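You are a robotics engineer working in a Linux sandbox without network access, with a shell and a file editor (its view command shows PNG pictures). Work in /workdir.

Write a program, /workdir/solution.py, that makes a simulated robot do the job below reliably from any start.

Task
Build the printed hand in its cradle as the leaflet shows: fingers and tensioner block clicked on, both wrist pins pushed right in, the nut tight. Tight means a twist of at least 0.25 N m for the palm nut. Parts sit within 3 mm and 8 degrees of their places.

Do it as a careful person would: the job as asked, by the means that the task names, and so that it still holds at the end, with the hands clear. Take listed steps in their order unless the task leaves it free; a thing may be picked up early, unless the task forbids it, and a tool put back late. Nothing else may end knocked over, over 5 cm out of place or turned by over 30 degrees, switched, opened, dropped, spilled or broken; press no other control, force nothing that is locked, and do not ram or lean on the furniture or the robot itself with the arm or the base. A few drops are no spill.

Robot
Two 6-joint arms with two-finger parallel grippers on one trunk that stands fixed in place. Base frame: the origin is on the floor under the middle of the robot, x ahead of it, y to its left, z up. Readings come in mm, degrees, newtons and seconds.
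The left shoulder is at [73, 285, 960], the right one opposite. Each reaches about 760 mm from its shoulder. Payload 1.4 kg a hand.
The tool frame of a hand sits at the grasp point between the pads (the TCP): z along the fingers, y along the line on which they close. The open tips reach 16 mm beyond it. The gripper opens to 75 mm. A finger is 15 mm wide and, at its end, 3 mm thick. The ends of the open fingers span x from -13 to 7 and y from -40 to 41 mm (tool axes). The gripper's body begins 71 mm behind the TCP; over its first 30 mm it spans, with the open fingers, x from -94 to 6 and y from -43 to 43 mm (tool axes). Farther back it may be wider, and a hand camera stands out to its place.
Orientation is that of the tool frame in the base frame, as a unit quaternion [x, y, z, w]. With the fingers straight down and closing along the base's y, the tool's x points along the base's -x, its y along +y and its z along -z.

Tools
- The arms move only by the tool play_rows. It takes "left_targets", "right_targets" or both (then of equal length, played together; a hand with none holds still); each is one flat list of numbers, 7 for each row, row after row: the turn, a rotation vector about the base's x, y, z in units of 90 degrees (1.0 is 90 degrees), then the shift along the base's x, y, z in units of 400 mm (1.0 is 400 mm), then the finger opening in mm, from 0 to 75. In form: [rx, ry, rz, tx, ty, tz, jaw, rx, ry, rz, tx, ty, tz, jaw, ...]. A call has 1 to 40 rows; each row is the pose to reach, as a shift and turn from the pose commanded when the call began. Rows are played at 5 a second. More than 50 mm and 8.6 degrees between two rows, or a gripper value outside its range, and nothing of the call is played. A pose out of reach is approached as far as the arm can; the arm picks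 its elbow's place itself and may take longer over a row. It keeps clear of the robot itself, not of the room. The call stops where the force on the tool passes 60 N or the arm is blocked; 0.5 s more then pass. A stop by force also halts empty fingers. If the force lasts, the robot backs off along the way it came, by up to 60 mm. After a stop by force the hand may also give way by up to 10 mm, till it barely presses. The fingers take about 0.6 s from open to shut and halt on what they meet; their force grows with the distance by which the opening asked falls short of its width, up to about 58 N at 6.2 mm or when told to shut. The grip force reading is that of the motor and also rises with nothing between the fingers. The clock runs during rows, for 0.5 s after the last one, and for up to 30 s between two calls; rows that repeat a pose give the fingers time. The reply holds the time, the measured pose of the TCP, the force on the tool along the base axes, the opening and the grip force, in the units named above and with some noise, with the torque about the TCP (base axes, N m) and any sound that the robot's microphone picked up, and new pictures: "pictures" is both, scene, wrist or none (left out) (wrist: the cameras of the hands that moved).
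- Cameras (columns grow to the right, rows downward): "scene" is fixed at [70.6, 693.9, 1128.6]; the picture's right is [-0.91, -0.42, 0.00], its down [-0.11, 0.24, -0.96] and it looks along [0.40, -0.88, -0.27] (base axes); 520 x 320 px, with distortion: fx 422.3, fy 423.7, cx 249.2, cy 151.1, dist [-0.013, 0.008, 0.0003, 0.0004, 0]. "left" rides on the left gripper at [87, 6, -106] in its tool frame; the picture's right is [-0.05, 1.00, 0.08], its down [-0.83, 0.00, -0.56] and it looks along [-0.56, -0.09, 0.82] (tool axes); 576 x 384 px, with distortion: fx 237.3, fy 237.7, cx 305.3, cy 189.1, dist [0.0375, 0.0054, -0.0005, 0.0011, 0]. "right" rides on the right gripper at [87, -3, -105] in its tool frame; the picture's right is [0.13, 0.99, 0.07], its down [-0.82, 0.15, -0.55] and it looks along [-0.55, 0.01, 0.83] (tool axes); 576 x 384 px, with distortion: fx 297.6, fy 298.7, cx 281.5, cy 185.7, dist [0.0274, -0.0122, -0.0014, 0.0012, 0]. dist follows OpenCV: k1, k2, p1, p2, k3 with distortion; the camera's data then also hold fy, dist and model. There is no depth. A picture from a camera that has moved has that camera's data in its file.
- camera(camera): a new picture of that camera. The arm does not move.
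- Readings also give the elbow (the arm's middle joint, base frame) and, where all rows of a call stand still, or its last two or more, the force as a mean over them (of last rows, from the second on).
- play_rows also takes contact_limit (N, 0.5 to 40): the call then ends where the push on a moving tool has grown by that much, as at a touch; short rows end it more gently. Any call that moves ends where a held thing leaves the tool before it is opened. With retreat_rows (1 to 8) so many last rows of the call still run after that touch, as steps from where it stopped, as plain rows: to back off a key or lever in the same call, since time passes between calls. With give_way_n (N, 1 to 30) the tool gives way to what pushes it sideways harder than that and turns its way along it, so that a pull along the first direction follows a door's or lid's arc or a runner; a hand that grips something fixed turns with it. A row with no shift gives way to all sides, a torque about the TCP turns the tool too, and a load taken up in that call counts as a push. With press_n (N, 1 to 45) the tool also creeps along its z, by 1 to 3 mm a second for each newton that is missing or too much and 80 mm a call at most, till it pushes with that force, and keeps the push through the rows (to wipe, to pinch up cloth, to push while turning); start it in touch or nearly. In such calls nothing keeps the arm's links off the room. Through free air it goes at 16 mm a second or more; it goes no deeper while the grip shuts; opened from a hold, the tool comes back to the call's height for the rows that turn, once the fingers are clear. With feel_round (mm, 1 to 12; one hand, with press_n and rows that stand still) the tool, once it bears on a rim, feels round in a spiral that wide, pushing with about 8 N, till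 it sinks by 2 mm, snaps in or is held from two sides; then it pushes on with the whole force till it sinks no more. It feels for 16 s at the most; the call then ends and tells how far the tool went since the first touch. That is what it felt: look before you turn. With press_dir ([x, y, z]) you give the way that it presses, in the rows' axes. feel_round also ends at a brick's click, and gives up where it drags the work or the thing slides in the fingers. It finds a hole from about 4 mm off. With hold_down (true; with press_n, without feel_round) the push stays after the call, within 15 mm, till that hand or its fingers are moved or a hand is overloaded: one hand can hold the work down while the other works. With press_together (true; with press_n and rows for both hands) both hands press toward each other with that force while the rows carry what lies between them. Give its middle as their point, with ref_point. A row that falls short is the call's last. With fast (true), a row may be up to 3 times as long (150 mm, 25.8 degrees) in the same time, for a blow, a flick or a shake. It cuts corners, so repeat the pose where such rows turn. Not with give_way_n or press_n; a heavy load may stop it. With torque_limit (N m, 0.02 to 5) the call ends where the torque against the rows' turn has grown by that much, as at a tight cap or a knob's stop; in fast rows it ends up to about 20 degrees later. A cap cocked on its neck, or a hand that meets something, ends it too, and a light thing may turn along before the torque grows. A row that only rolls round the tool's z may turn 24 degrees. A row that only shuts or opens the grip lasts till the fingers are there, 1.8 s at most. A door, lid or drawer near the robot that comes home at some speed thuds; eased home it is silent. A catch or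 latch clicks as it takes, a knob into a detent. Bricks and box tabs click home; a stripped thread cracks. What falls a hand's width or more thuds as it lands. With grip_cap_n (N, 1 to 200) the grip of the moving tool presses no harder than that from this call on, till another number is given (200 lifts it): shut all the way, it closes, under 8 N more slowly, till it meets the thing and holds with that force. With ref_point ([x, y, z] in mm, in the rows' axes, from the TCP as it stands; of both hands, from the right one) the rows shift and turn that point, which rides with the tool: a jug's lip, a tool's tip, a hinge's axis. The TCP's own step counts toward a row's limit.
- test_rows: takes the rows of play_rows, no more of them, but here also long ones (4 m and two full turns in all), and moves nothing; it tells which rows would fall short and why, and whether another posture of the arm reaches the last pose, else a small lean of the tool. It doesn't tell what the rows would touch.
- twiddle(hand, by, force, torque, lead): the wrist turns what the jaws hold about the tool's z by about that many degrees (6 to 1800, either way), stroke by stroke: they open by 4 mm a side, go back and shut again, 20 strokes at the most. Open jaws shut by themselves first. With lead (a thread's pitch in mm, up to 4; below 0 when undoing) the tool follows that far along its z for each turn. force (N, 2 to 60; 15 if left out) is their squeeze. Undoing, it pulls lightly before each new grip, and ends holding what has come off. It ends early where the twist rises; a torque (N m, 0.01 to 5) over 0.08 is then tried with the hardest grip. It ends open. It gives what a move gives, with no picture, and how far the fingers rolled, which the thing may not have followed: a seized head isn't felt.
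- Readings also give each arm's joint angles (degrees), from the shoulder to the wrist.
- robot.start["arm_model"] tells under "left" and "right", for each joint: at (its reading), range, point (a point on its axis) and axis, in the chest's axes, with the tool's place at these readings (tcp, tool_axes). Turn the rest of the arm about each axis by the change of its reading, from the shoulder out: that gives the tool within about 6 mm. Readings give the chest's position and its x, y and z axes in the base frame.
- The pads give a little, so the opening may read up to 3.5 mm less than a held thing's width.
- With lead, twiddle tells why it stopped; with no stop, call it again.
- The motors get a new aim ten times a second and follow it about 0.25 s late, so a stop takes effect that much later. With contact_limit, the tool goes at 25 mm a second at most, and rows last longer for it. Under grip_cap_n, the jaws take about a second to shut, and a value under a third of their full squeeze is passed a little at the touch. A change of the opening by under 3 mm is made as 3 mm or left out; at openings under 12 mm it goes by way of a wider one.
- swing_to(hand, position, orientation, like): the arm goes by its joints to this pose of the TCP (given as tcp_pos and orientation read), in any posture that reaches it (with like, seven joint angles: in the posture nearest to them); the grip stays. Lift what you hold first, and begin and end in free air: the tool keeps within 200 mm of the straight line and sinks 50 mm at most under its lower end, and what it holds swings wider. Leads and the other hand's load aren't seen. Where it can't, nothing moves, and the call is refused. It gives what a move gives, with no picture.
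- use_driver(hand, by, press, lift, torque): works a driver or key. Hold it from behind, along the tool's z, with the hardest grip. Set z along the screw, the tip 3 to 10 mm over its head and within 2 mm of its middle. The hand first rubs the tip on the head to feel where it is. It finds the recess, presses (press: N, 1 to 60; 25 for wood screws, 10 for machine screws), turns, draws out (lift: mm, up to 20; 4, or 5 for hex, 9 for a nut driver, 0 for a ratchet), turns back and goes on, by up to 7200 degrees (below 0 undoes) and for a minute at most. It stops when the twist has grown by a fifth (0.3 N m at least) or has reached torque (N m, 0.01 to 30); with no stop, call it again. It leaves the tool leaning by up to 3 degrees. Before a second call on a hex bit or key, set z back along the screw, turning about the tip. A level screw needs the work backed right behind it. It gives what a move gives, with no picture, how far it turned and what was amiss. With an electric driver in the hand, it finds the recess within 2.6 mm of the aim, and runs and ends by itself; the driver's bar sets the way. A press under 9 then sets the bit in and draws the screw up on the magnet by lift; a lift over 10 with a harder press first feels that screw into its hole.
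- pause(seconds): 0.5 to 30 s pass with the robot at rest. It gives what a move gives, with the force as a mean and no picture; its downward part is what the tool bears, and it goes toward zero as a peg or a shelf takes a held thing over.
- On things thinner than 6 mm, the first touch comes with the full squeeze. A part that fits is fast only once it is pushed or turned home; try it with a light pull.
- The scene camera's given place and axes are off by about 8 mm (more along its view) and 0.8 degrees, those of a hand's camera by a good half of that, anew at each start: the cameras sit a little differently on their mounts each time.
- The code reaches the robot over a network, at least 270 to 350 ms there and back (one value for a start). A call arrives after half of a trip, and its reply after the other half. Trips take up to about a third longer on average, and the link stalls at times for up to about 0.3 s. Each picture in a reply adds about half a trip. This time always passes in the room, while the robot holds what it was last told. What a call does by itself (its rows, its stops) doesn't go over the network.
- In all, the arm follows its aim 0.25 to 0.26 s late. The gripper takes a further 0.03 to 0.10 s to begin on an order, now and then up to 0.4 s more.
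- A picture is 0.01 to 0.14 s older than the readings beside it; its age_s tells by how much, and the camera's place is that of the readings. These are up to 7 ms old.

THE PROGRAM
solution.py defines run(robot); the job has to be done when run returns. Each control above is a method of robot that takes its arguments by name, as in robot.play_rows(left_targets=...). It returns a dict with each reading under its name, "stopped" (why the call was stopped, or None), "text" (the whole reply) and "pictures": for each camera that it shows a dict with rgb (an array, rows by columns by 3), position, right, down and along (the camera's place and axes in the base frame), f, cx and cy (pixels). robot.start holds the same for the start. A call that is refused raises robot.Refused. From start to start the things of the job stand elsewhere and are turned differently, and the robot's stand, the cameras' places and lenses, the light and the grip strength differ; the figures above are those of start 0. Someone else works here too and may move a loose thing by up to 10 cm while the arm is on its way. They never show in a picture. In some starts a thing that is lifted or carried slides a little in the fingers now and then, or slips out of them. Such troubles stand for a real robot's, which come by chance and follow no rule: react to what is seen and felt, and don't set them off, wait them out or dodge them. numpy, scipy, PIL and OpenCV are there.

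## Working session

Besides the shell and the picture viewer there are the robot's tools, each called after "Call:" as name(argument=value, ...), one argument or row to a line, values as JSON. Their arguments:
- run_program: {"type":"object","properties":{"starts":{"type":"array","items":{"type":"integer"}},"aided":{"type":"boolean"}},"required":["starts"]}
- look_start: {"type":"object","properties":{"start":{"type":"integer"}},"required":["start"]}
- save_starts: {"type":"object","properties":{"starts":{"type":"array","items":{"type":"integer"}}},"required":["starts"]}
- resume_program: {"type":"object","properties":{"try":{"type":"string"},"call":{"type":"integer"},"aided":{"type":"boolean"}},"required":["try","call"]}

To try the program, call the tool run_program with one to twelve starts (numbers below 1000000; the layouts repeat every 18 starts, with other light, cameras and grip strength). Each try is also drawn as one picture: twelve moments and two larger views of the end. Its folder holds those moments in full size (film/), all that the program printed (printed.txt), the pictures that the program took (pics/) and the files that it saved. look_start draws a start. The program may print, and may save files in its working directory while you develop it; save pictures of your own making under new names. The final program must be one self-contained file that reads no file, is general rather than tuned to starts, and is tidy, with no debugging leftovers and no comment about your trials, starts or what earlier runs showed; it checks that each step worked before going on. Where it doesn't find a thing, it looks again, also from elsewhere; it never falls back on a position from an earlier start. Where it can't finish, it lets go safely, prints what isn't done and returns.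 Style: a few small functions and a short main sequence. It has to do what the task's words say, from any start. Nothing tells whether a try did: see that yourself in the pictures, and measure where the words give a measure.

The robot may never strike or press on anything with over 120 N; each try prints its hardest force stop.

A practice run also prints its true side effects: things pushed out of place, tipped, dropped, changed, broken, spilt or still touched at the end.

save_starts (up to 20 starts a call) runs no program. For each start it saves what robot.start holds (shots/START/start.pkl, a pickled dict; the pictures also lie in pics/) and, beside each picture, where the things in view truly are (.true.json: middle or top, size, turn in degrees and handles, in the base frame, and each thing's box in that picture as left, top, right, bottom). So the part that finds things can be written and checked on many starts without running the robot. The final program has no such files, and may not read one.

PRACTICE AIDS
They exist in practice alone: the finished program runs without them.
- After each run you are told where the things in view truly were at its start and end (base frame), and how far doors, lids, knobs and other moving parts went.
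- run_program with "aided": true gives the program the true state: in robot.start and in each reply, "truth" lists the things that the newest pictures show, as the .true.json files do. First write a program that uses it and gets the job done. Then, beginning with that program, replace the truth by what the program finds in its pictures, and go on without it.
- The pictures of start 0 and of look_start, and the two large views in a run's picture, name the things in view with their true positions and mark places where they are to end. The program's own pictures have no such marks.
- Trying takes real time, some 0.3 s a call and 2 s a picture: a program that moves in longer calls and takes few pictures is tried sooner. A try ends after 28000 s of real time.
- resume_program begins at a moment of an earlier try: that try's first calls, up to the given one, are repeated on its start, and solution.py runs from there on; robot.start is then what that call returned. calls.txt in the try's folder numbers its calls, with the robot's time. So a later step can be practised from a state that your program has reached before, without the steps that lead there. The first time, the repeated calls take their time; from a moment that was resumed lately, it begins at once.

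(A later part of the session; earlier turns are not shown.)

View /workdir/v/all_scene.png

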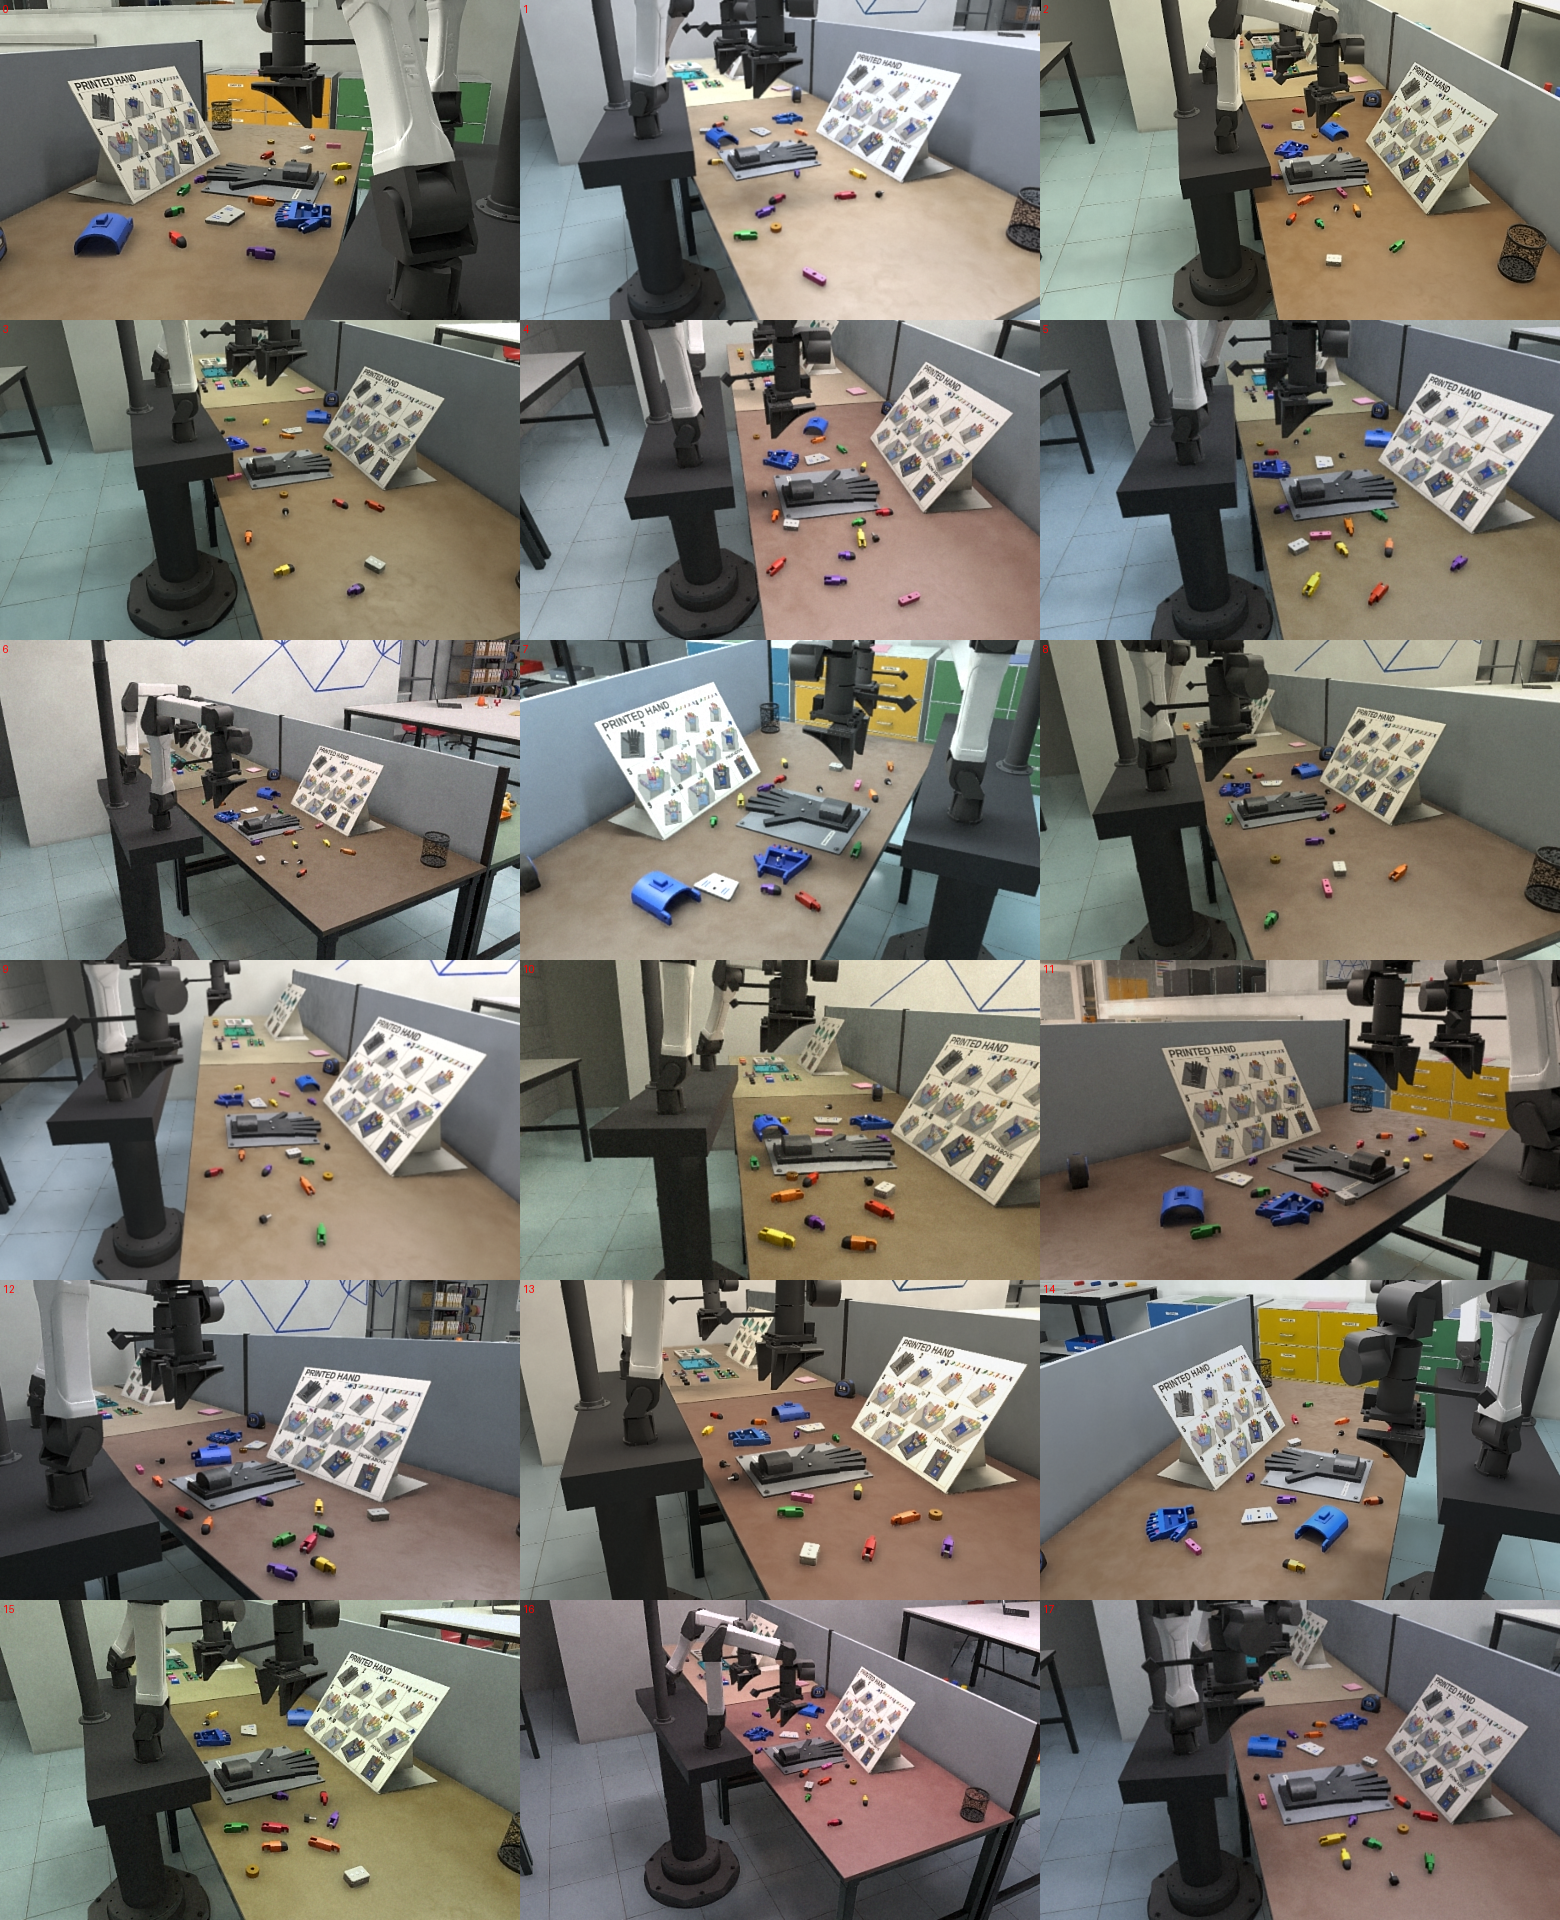

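View /workdir/v/all_right.png

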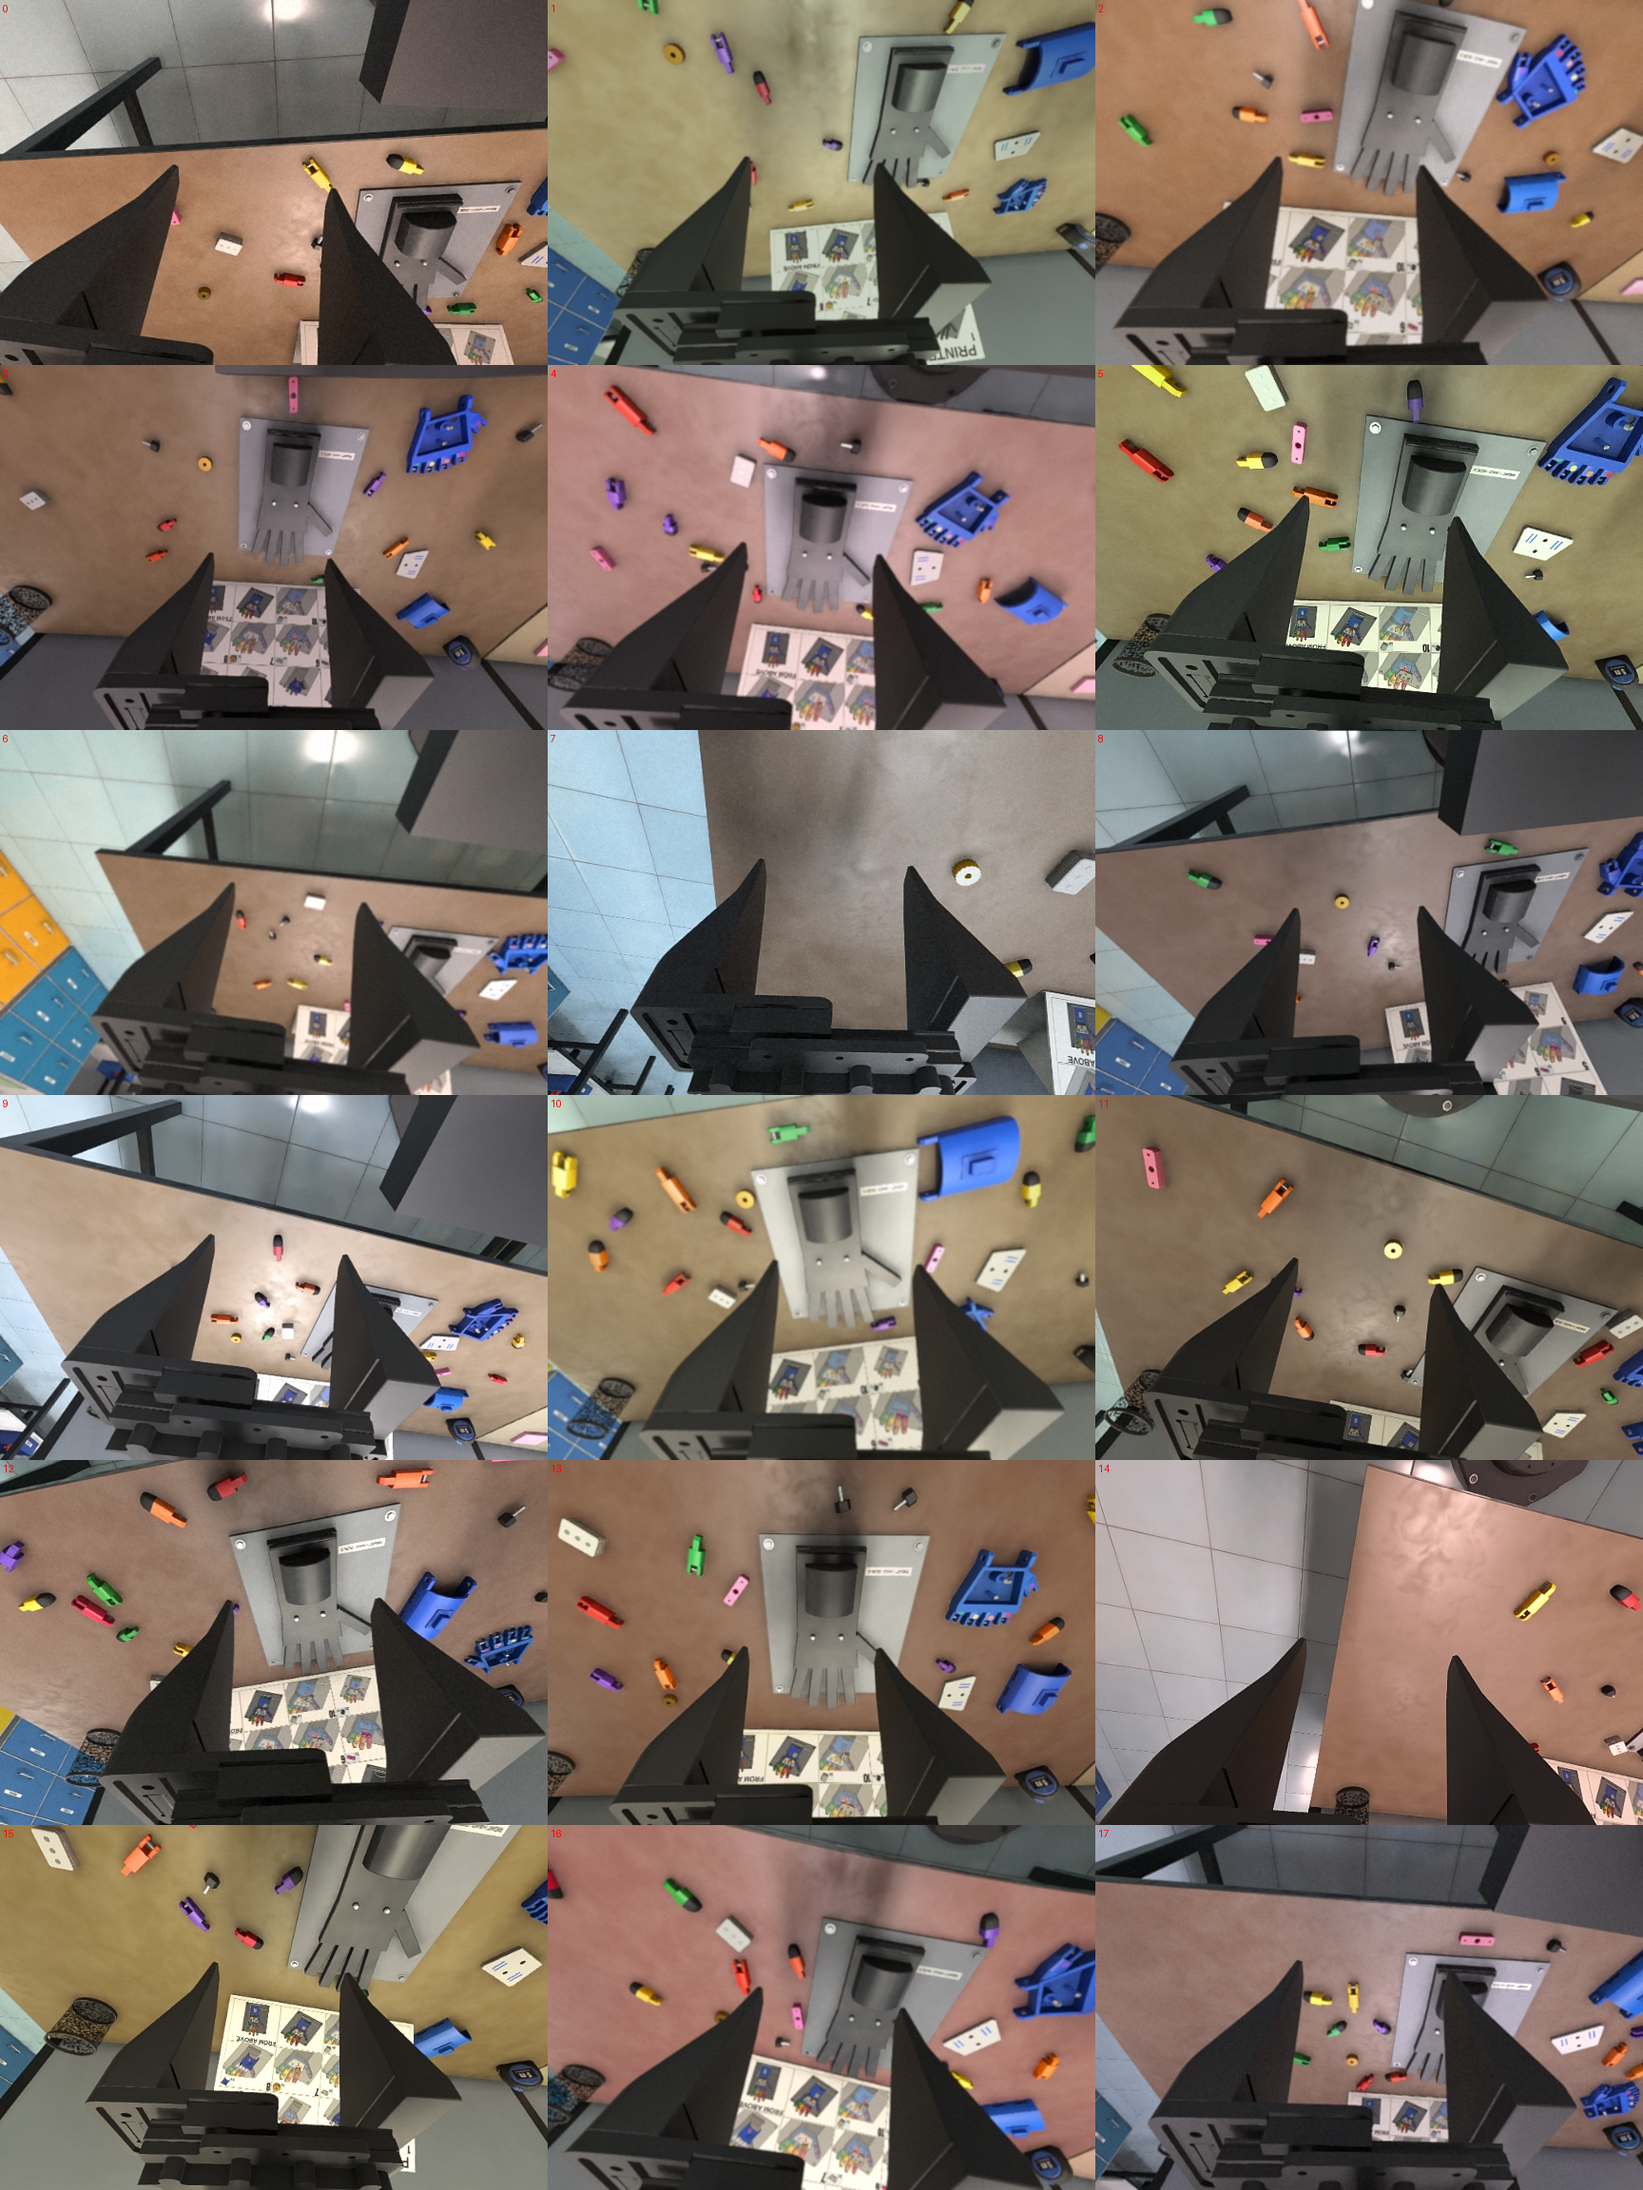

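```bash
cd /workdir; python3 - <<'E'
import json,pickle, numpy as np
for i in range(18):
    t=json.load(open(f'shots/{i}/pics/000_scene.true.json'))['things']
    print(i,' '.join('%s(%d,%d,%d)'%(''.join(w[0] for w in x['name'].split()),x['centre'][0],x['centre'][1],x['yaw']) + ('' if x['tilt']==0 else 't%d'%x['tilt']) for x in t))
for k in range(16):
    print(t[k]['name'], [tuple(int(a) for a in json.load(open(f'shots/{i}/pics/000_scene.true.json'))['things'][k]['size']) for i in (1,4,0,10)])
E
```

```text
0 pp(301,-71,-76) tb(381,-658,-165) pc(454,-21,-97) fc(618,162,-154) wp(435,-423,164)t90 wp(496,-397,-48)t90 tl(323,97,57) tt(618,-189,121) fl(539,-462,-23) ft(488,114,56) fl(416,-121,94) ft(477,-737,-156) fl(306,-442,136) ft(282,-330,168) fl(616,-106,17) ft(565,11,-27)
1 pp(526,55,24) tb(325,-771,-58) pc(404,-53,110) fc(261,-108,-160) wp(498,-200,-92)t90 wp(574,-555,-153)t90 tl(294,-557,59) tt(419,-398,-61) fl(490,-539,-102) ft(334,-511,101) fl(531,-105,21) ft(271,54,104) fl(571,-446,23) ft(223,-268,76) fl(238,-629,-89) ft(309,128,14)
2 pp(276,-181,53) tb(360,-467,103) pc(352,9,-101) fc(461,-92,14) wp(439,-225,-110)t90 wp(318,-536,60)t90 tl(239,29,-161) tt(197,-331,-137) fl(386,136,36) ft(192,-545,128) fl(248,-474,-65) ft(370,-559,174) fl(436,-482,-3) ft(518,59,50) fl(412,-720,127) ft(258,-583,23)
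3 pp(234,-111,-73) tb(183,-349,5) pc(486,-70,0) fc(633,9,-120) wp(226,6,144)t90 wp(253,-571,69)t90 tl(311,-198,-160) tt(282,-850,-128) fl(477,-618,-165) ft(401,-579,-160) fl(442,-117,-128) ft(140,-631,-23) fl(418,48,-34) ft(176,-756,-79) fl(292,128,-77) ft(535,-262,23)
4 pp(334,-132,-114) tb(477,-723,11) pc(441,-150,-167) fc(503,75,-28) wp(249,-320,-95)t90 wp(481,-540,-86)t90 tl(347,-648,29) tt(396,-587,-146) fl(237,-588,119) ft(543,-458,-100) fl(486,-24,104) ft(262,-414,-25) fl(447,-539,170) ft(574,-234,152) fl(542,-108,-150) ft(464,-483,-63)
5 pp(264,-137,-92) tb(338,-494,175) pc(428,-119,84) fc(656,8,-113) wp(495,-91,-69)t90 wp(367,52,79)t90 tl(590,-633,-103) tt(266,-369,63) fl(403,-684,-57) ft(273,-20,61) fl(409,-472,-10) ft(471,-561,153) fl(292,-641,149) ft(372,-547,17) fl(496,-438,30) ft(421,152,150)
6 pp(398,-82,105) tb(691,-341,20) pc(519,-45,7) fc(686,97,-155) wp(409,-552,-38)t90 wp(452,-574,21)t90 tl(390,-367,36) tt(639,-59,-40) fl(548,-345,75) ft(421,-643,96) fl(649,-586,-147) ft(430,90,-89) fl(623,-493,-12) ft(510,-449,175) fl(366,149,-14) ft(631,-126,12)
7 pp(414,459,179) tb(352,36,95) pc(496,575,-6) fc(567,650,78) wp(443,107,125)t90 wp(270,-13,-49)t90 tl(596,154,-89) tt(391,548,59) fl(311,553,-124) ft(580,84,154) fl(289,-132,-167) ft(294,84,28) fl(626,247,33) ft(615,-30,42) fl(270,354,12) ft(636,367,-144)
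8 pp(286,-71,80) tb(366,-699,-103) pc(426,-38,-14) fc(590,30,-74) wp(584,-200,-94)t90 wp(479,-466,-106)t90 tl(411,-510,25) tt(488,-382,47) fl(561,-342,110) ft(400,63,80) fl(531,-699,115) ft(582,133,129) fl(382,145,9) ft(288,100,-117) fl(230,-307,175) ft(239,-751,-29)
9 pp(366,-105,5) tb(563,-70,132) pc(456,-138,-80) fc(667,8,1) wp(396,-693,30)t90 wp(598,-440,-96)t90 tl(642,-146,-34) tt(424,-535,96) fl(548,78,-24) ft(301,-530,94) fl(499,-603,-173) ft(373,-460,-11) fl(510,-147,15) ft(410,10,-51) fl(487,-746,175) ft(525,-506,79)
10 pp(605,-47,-68) tb(449,-140,168) pc(477,-20,-9) fc(294,-138,-167) wp(500,141,-151)t90 wp(499,-465,-78)t90 tl(604,-208,-29) tt(370,-629,-7) fl(491,-591,25) ft(381,-460,132) fl(328,-531,-73) ft(433,-693,72) fl(305,-673,62) ft(336,-23,113) fl(256,-367,-160) ft(266,20,-61)
11 pp(455,415,-83) tb(308,-347,175) pc(646,356,1) fc(615,526,-130) wp(587,41,164)t90 wp(460,-6,-176)t90 tl(452,-183,127) tt(692,251,155) fl(462,300,54) ft(549,-33,-177) fl(318,-200,51) ft(530,-150,-62) fl(460,-257,50) ft(380,40,25) fl(515,560,-19) ft(549,384,-22)
12 pp(616,276,114) tb(269,106,-91) pc(659,153,32) fc(473,92,77) wp(338,149,139)t90 wp(485,292,-105)t90 tl(337,-488,167) tt(453,-242,168) fl(428,-438,111) ft(279,-208,-170) fl(285,-7,-5) ft(298,-285,139) fl(535,-326,146) ft(404,-504,14) fl(395,-406,-64) ft(478,-413,-143)
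13 pp(351,-94,-90) tb(355,-458,-38) pc(548,-84,4) fc(532,47,-88) wp(243,-324,-164)t90 wp(245,-252,129)t90 tl(516,-695,87) tt(482,-123,-75) fl(394,-654,128) ft(306,124,-153) fl(503,-596,-89) ft(414,15,52) fl(251,-5,-31) ft(473,-477,149) fl(311,-504,-96) ft(574,-188,0)
14 pp(709,534,-54) tb(630,581,151) pc(540,446,25) fc(392,460,-19) wp(443,0,60)t90 wp(433,121,95)t94 tl(499,376,-122) tt(617,308,133) fl(609,-66,20) ft(291,-87,145) fl(455,-94,138) ft(300,325,116) fl(315,-201,-106) ft(420,574,-95) fl(271,-14,56) ft(601,-203,-58)
15 pp(298,-15,-97) tb(178,-252,-121) pc(434,-4,-112) fc(649,-1,-116) wp(311,107,-163)t90 wp(366,-520,146)t90 tl(412,-544,82) tt(345,-412,-3) fl(277,-518,46) ft(441,-461,-38) fl(347,-605,38) ft(251,-570,-110) fl(361,176,123) ft(183,-187,-128) fl(201,-482,80) ft(530,-236,-14)
16 pp(345,-77,28) tb(472,-455,-171) pc(478,-139,143) fc(697,34,-148) wp(557,-169,-98)t90 wp(545,-483,-88)t90 tl(438,125,163) tt(287,-215,68) fl(404,-547,86) ft(296,-772,-109) fl(522,13,-79) ft(365,-460,108) fl(592,-111,159) ft(463,-715,149) fl(531,156,-61) ft(292,-609,-34)
17 pp(586,65,40) tb(246,-390,97) pc(421,-118,127) fc(280,-106,-105) wp(239,-265,77)t90 wp(483,-686,-93)t90 tl(373,-13,165) tt(453,-497,-82) fl(634,-504,-123) ft(599,-441,-160) fl(444,-23,-86) ft(480,58,57) fl(390,-557,103) ft(403,-620,-177) fl(576,-656,-10) ft(474,-581,58)
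printed palm [(105, 104, 33), (111, 110, 35), (118, 116, 38), (122, 120, 39)]
tendon bar [(43, 12, 13), (45, 13, 14), (48, 14, 15), (49, 14, 15)]
palm cover [(79, 47, 8), (84, 49, 9), (89, 52, 9), (91, 54, 9)]
forearm cuff [(70, 96, 47), (74, 102, 50), (79, 108, 53), (81, 111, 55)]
wrist pin [(15, 17, 25), (16, 18, 26), (17, 19, 28), (17, 20, 28)]
wrist pin [(15, 17, 25), (16, 18, 26), (17, 19, 28), (17, 20, 28)]
thumb link [(39, 38, 16), (41, 40, 17), (44, 43, 18), (45, 44, 18)]
thumb tip [(31, 30, 16), (33, 32, 17), (35, 34, 18), (36, 35, 18)]
finger link [(21, 53, 16), (22, 56, 17), (24, 60, 18), (24, 61, 18)]
finger tip [(18, 44, 16), (19, 47, 17), (21, 50, 18), (21, 51, 18)]
finger link [(17, 56, 16), (18, 59, 17), (19, 63, 18), (20, 65, 18)]
finger tip [(16, 47, 16), (17, 50, 17), (18, 53, 18), (18, 54, 18)]
finger link [(18, 55, 16), (19, 58, 17), (20, 61, 18), (20, 63, 18)]
finger tip [(16, 44, 16), (17, 47, 17), (18, 50, 18), (19, 51, 18)]
finger link [(21, 48, 16), (22, 50, 17), (24, 53, 18), (24, 55, 18)]
finger tip [(18, 39, 16), (19, 41, 17), (20, 44, 18), (21, 45, 18)]
```

```bash
cd /workdir
python3 - <<'E'
import pickle, numpy as np
d=pickle.load(open('shots/0/start.pkl','rb'))
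def ray(p,u,v):
    return p['position'], p['right']*(u-p['cx'])/p['f']+p['down']*(v-p['cy'])/p['fy']+p['along']
def hit(p,u,v,z):
    o,r=ray(p,u,v); return o+r*(z-o[2])/r[2]
s=d['pictures']['scene']
a=hit(s,401/3,611/3,743);b=hit(s,661/3,463/3,743);print(a,b)
for (u,v),q in (((205,243),a),((525,198),b)):
    o,r=ray(s,u/3,v/3); n=(b-a); t=np.dot(q-o,n)/np.dot(r,n); print(o+r*t)
for u,v in ((604,573),(942,610),(980,516),(795,523),(809,508)): print(hit(s,u/3,v/3,747),hit(s,u/3,v/3,775))
E
```

```text
[704.10570322 -32.56715876 743.        ] [ 719.31996723 -487.82927899  743.        ]
[ 863.80093399  -27.23035323 1021.95383156]
[ 879.05454032 -482.49115869 1025.13544832]
[ 596.65521899 -161.61803689  747.        ] [558.05577945 -98.84417675 775.        ]
[ 316.36225459 -202.56735391  747.        ] [ 298.32938475 -136.7888269   775.        ]
[ 348.88866847 -441.70165716  747.        ] [ 328.46916449 -358.37658798  775.        ]
[ 501.20726155 -348.82965768  747.        ] [ 469.61134089 -272.3190958   775.        ]
[ 506.27181355 -396.32899982  747.        ] [ 474.30428006 -316.33316126  775.        ]
```

```bash
cd /workdir; mkdir -p dev; cat > dev/base0.py <<'E'
import numpy as np, pickle, time
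from scipy.spatial.transform import Rotation as Rot
DOWN=Rot.from_quat([0,1,0,0])
def ori(yaw=0,pitch=0,roll=0):
    return Rot.from_euler('z',yaw,degrees=True)*Rot.from_euler('y',-pitch,degrees=True)*Rot.from_euler('x',roll,degrees=True)*DOWN
LOG=[]
class Arm:
    def __init__(s,robot,name):
        s.r=robot; s.n=name; s.last=robot.start
        s.p=np.array(robot.start[name+'_tcp_pos'],float); s.R=Rot.from_quat(robot.start[name+'_orientation']); s.jaw=75.
    def pos(s): return np.array(s.last[s.n+'_tcp_pos'],float)
    def rot(s): return Rot.from_quat(s.last[s.n+'_orientation'])
    def go(s,p=None,R=None,jaw=None,step=35,hold=0,verbose=False,**kw):
        p=s.p if p is None else np.array(p,float); R=s.R if R is None else R
        if jaw is not None: s.jaw=jaw
        dv=(R*s.R.inv()).as_rotvec(degrees=True); dp=p-s.p
        n=int(max(1,np.ceil(np.linalg.norm(dp)/step),np.ceil(np.linalg.norm(dv)/7)))
        rows=[]
        for i in list(range(1,n+1))+[n]*hold: rows+=list(dv*i/n/90)+list(dp*i/n/400)+[s.jaw]
        r=s.r.play_rows(**{s.n+'_targets':[float(x) for x in rows]},**kw)
        s.last=r; s.p=p; s.R=R
        print(s.n,'cmd',p.round(1),'err',(s.pos()-p).round(1),(s.rot()*R.inv()).as_rotvec(degrees=True).round(1),'F',r[s.n+'_ft_force'],'open',r[s.n+'_opening'],'t',r['t'],r['stopped'])
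        if verbose or r['stopped']: print(r['text'])
        return r
    def shot(s,tag=''):
        r=s.r.camera(camera=s.n); r['tag']=tag; r['cmd']=(s.p,s.R.as_quat()); r['prev']={k:v for k,v in s.last.items() if k!='pictures'}; LOG.append(r); return r
def save(): pickle.dump(LOG,open('log.pkl','wb'))
E
cat dev/base0.py - > solution.py <<'E'
def run(robot):
    print(robot.start.get('truth'))
    print([a for a in dir(robot) if not a.startswith('_')])
    R=Arm(robot,'right'); L=Arm(robot,'left')
    L.go([330,250,1000],verbose=True)
    n=np.array([-0.87,-0.03,0.5]); up=np.array([0.5,0,0.87]); c=np.array([790,-257,883.])
    O=ori(0,45); cam=O.apply([87,0,-105])
    R.go([400,-400,1000],ori(0,20))
    for v in (90,0,-90):
        for u in (-160,-55,55,160):
            R.go(c+up*v+[0,u,0]+n*190-cam,O)
            r=R.shot()
    print(r['text']); print(r.keys())
    save()
E
```

```text
(no output)
```

Call:
run_program(
  starts=[0],
  aided=true,
)

```text
start 0: the program ran to its end; ended at 31 s after 26 calls; force stops 0; side effects: none; picture: runs/003_start0/film.png
truly, at the start (base frame, mm): printed palm middle [301.0, -71.0, 761.0], turned -76.0 degrees; tendon bar middle [381.0, -658.0, 750.0], turned -165.0 degrees; palm cover middle [454.0, -21.0, 747.0], turned -97.0 degrees; forearm cuff middle [618.0, 162.0, 769.0], turned -154.0 degrees; wrist pin middle [435.0, -423.0, 751.0], turned 164.0 degrees; wrist pin middle [496.0, -397.0, 751.0], turned -48.0 degrees; thumb link middle [323.0, 97.0, 751.0], turned 57.0 degrees; thumb tip middle [618.0, -189.0, 751.0], turned 121.0 degrees; finger link middle [539.0, -462.0, 751.0], turned -23.0 degrees; finger tip middle [488.0, 114.0, 751.0], turned 56.0 degrees; finger link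 middle [416.0, -121.0, 751.0], turned 94.0 degrees; finger tip middle [477.0, -737.0, 751.0], turned -156.0 degrees; finger link middle [306.0, -442.0, 751.0], turned 136.0 degrees; finger tip middle [282.0, -330.0, 751.0], turned 168.0 degrees; finger link middle [616.0, -106.0, 751.0], turned 17.0 degrees; finger tip middle [565.0, 11.0, 751.0], turned -27.0 degrees
truly, at the end (base frame, mm): printed palm middle [301.0, -71.0, 761.0], turned -76.0 degrees; tendon bar middle [381.0, -658.0, 750.0], turned -165.0 degrees; palm cover middle [454.0, -21.0, 747.0], turned -97.0 degrees; forearm cuff middle [618.0, 162.0, 769.0], turned -154.0 degrees; wrist pin middle [435.0, -423.0, 751.0], turned 164.0 degrees; wrist pin middle [496.0, -397.0, 751.0], turned -48.0 degrees; thumb link middle [323.0, 97.0, 751.0], turned 57.0 degrees; thumb tip middle [618.0, -189.0, 751.0], turned 121.0 degrees; finger link middle [539.0, -462.0, 751.0], turned -23.0 degrees; finger tip middle [488.0, 114.0, 751.0], turned 56.0 degrees; finger link middle [416.0, -121.0, 751.0], turned 94.0 degrees; finger tip middle [477.0, -737.0, 751.0], turned -156.0 degrees; finger link middle [306.0, -442.0, 751.0], turned 136.0 degrees; finger tip middle [282.0, -330.0, 751.0], turned 168.0 degrees; finger link middle [616.0, -106.0, 751.0], turned 17.0 degrees; finger tip middle [565.0, 11.0, 751.0], turned -27.0 degrees
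', 'start']
left cmd [ 330.  250. 1000.] err [-0.7  0.5 -5.3] [0.5 0.3 0.3] F [-2.4, -0.5, -2.2] open 74.9 t 2.3 None
t: 2.3
left_tcp_pos: [329.3, 250.5, 994.7]
left_orientation: [0.0, 1.0, 0.0, -0.004]
left_ft_force: [-2.4, -0.5, -2.2]
left_wrist_torque: [0.02, -0.05, 0.05]
left_opening: 74.9
left_gripper_force: 0.0
left_joint angles: [8.9, 10.4, 0.0, 90.0, 80.1, 89.9, 8.9]
left_elbow: [126.9, 288.9, 1219.9]
right_tcp_pos: [160.2, -544.5, 981.5]
right_orientation: [0.0, 1.0, -0.005, -0.003]
right_ft_force: [0.4, -0.4, -0.7]
right_wrist_torque: [0.01, 0.01, -0.02]
right_opening: 74.9
right_gripper_force: 0.1
right_joint angles: [-59.1, 2.1, 0.0, 102.2, 75.3, 90.6, -59.1]
right_elbow: [74.8, -325.9, 1224.1]
left joints allow a turn about the tool's z of: [130.0, -110.0]
chest position: [0.1, 0.1, 960.1]
chest axes: [[1.0, 0.0, 0.0], [0.0, 1.0, 0.0], [0.0, 0.0, 1.0]]
right cmd [ 400. -400. 1000.] err [-4.2 -0.4 -0.6] [ 0.   0.2 -0.2] F [-3.6, 0.3, -3.2] open 74.9 t 4.9 None
right cmd [ 805.5 -422.7 1043.6] err [-224.9   12.6  -18.4] [-0.6 13.3  0.1] F [-2.3, 0.7, 1.8] open 74.9 t 7.0 None
right cmd [ 805.5 -317.7 1043.6] err [-227.3   10.5  -30.5] [ 0.1 14.7  0. ] F [9.8, -0.6, 3.4] open 74.9 t 8.8 None
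right cmd [ 805.5 -207.7 1043.6] err [-227.    11.   -20.4] [ 0.2 13.4  0.3] F [-6.1, -2.2, -3.8] open 74.9 t 10.9 None
right cmd [ 805.5 -102.7 1043.6] err [-229.4  -65.4  -20.1] [ 0.3 13.2  0.4] F [-2.6, -0.9, -0.1] open 74.9 t 12.4 None
right cmd [ 760.5 -422.7  965.3] err [-226.4  -67.1  -23.1] [-0.1 13.6 -0.4] F [-6.4, 2.7, -2.6] open 74.9 t 15.6 None
right cmd [ 760.5 -317.7  965.3] err [-226.8  -68.2  -31.5] [ 0.3 14.4  0.2] F [4.9, -2.2, 0.5] open 74.9 t 17.7 None
right cmd [ 760.5 -207.7  965.3] err [-228.4  -67.6  -31.3] [ 0.1 14.6  0.2] F [4.0, -0.4, -0.2] open 74.9 t 19.8 None
right cmd [ 760.5 -102.7  965.3] err [-229.6  -67.5  -22. ] [ 0.3 13.5  0.2] F [-5.6, -2.3, -1.8] open 74.9 t 21.6 None
right cmd [ 715.5 -422.7  887. ] err [-227.2  -66.2  -20.1] [-0.3 13.4 -0.5] F [-0.9, 0.5, -0.4] open 74.9 t 24.9 None
right cmd [ 715.5 -317.7  887. ] err [-227.9  -67.3  -28.2] [ 0.2 14.4  0.2] F [3.5, -1.1, 0.6] open 74.9 t 26.8 None
right cmd [ 715.5 -207.7  887. ] err [-229.4  -68.4  -29.9] [ 0.2 14.6  0.2] F [1.0, 0.2, -0.6] open 74.9 t 28.9 None
right cmd [ 715.5 -102.7  887. ] err [-229.5  -68.8  -21.9] [ 0.4 13.3  0.2] F [-2.6, -1.1, 0.3] open 74.9 t 30.7 None
taken
dict_keys(['stopped', 'text', 'taken', 'truth', 'pictures', 'tag', 'cmd', 'prev'])
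```

```bash
cd /workdir; ls runs/003_start0 runs/003_start0/pics | head -70; head -c 600 runs/003_start0/printed.txt; echo; sed -n 2p runs/003_start0/printed.txt; head -8 runs/003_start0/calls.txt
cat > dev/sheet.py <<'E'
import sys,glob
from PIL import Image, ImageDraw
def sheet(files,out,cols=3,scale=1.0,rot=False,crop=None):
    ims=[]
    for f in files:
        im=Image.open(f).convert('RGB')
        if crop: im=im.crop(crop)
        if rot: im=im.rotate(180)
        if scale!=1: im=im.resize((int(im.width*scale),int(im.height*scale)),Image.LANCZOS)
        ImageDraw.Draw(im).text((3,3),f.split('/')[-1],fill=(255,0,0)); ims.append(im)
    w=max(i.width for i in ims);h=max(i.height for i in ims)
    S=Image.new('RGB',(w*min(cols,len(ims)),h*((len(ims)+cols-1)//cols)))
    for i,im in enumerate(ims): S.paste(im,((i%cols)*w,(i//cols)*h))
    S.save(out)
if __name__=='__main__':
    import argparse
    a=argparse.ArgumentParser(); a.add_argument('files',nargs='+'); a.add_argument('-o',default='v/a.png'); a.add_argument('-c',type=int,default=3); a.add_argument('-s',type=float,default=1); a.add_argument('-r',action='store_true'); a.add_argument('--crop',type=int,nargs=4)
    a=a.parse_args(); sheet(a.files,a.o,a.c,a.s,a.r,a.crop)
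E
python3 dev/sheet.py -r runs/003_start0/pics/*right.png
```

```text
runs/003_start0:
calls.txt
film
film.png
log.pkl
pics
printed.txt
solution.py

runs/003_start0/pics:
000_left.json
000_left.png
000_right.json
000_right.png
000_scene.json
000_scene.png
005_right.json
005_right.png
007_right.json
007_right.png
009_right.json
009_right.png
012_right.json
012_right.png
014_right.json
014_right.png
017_right.json
017_right.png
019_right.json
019_right.png
021_right.json
021_right.png
024_right.json
024_right.png
026_right.json
026_right.png
028_right.json
028_right.png
031_right.json
031_right.png
[{'name': 'printed palm', 'centre': [301.0, -71.0, 761.0], 'size': [118.0, 116.0, 38.0], 'yaw': -76.0, 'tilt': 0, 'foot_top_z': [743.0, 780.0]}, {'name': 'tendon bar', 'centre': [381.0, -658.0, 750.0], 'size': [48.0, 14.0, 15.0], 'yaw': -165.0, 'tilt': 0, 'foot_top_z': [743.0, 757.0]}, {'name': 'palm cover', 'centre': [454.0, -21.0, 747.0], 'size': [89.0, 52.0, 9.0], 'yaw': -97.0, 'tilt': 0, 'foot_top_z': [743.0, 752.0]}, {'name': 'forearm cuff', 'centre': [618.0, 162.0, 769.0], 'size': [79.0, 108.0, 53.0], 'yaw': -154.0, 'tilt': 0, 'foot_top_z': [743.0, 796.0]}, {'name': 'wrist pin', 'centre'
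['Refused', 'start']
1 2.3 s play_rows
2 4.9 s play_rows
3 7.0 s play_rows
4 7.3 s camera
5 8.8 s play_rows
6 9.1 s camera
7 10.9 s play_rows
8 11.2 s camera
```

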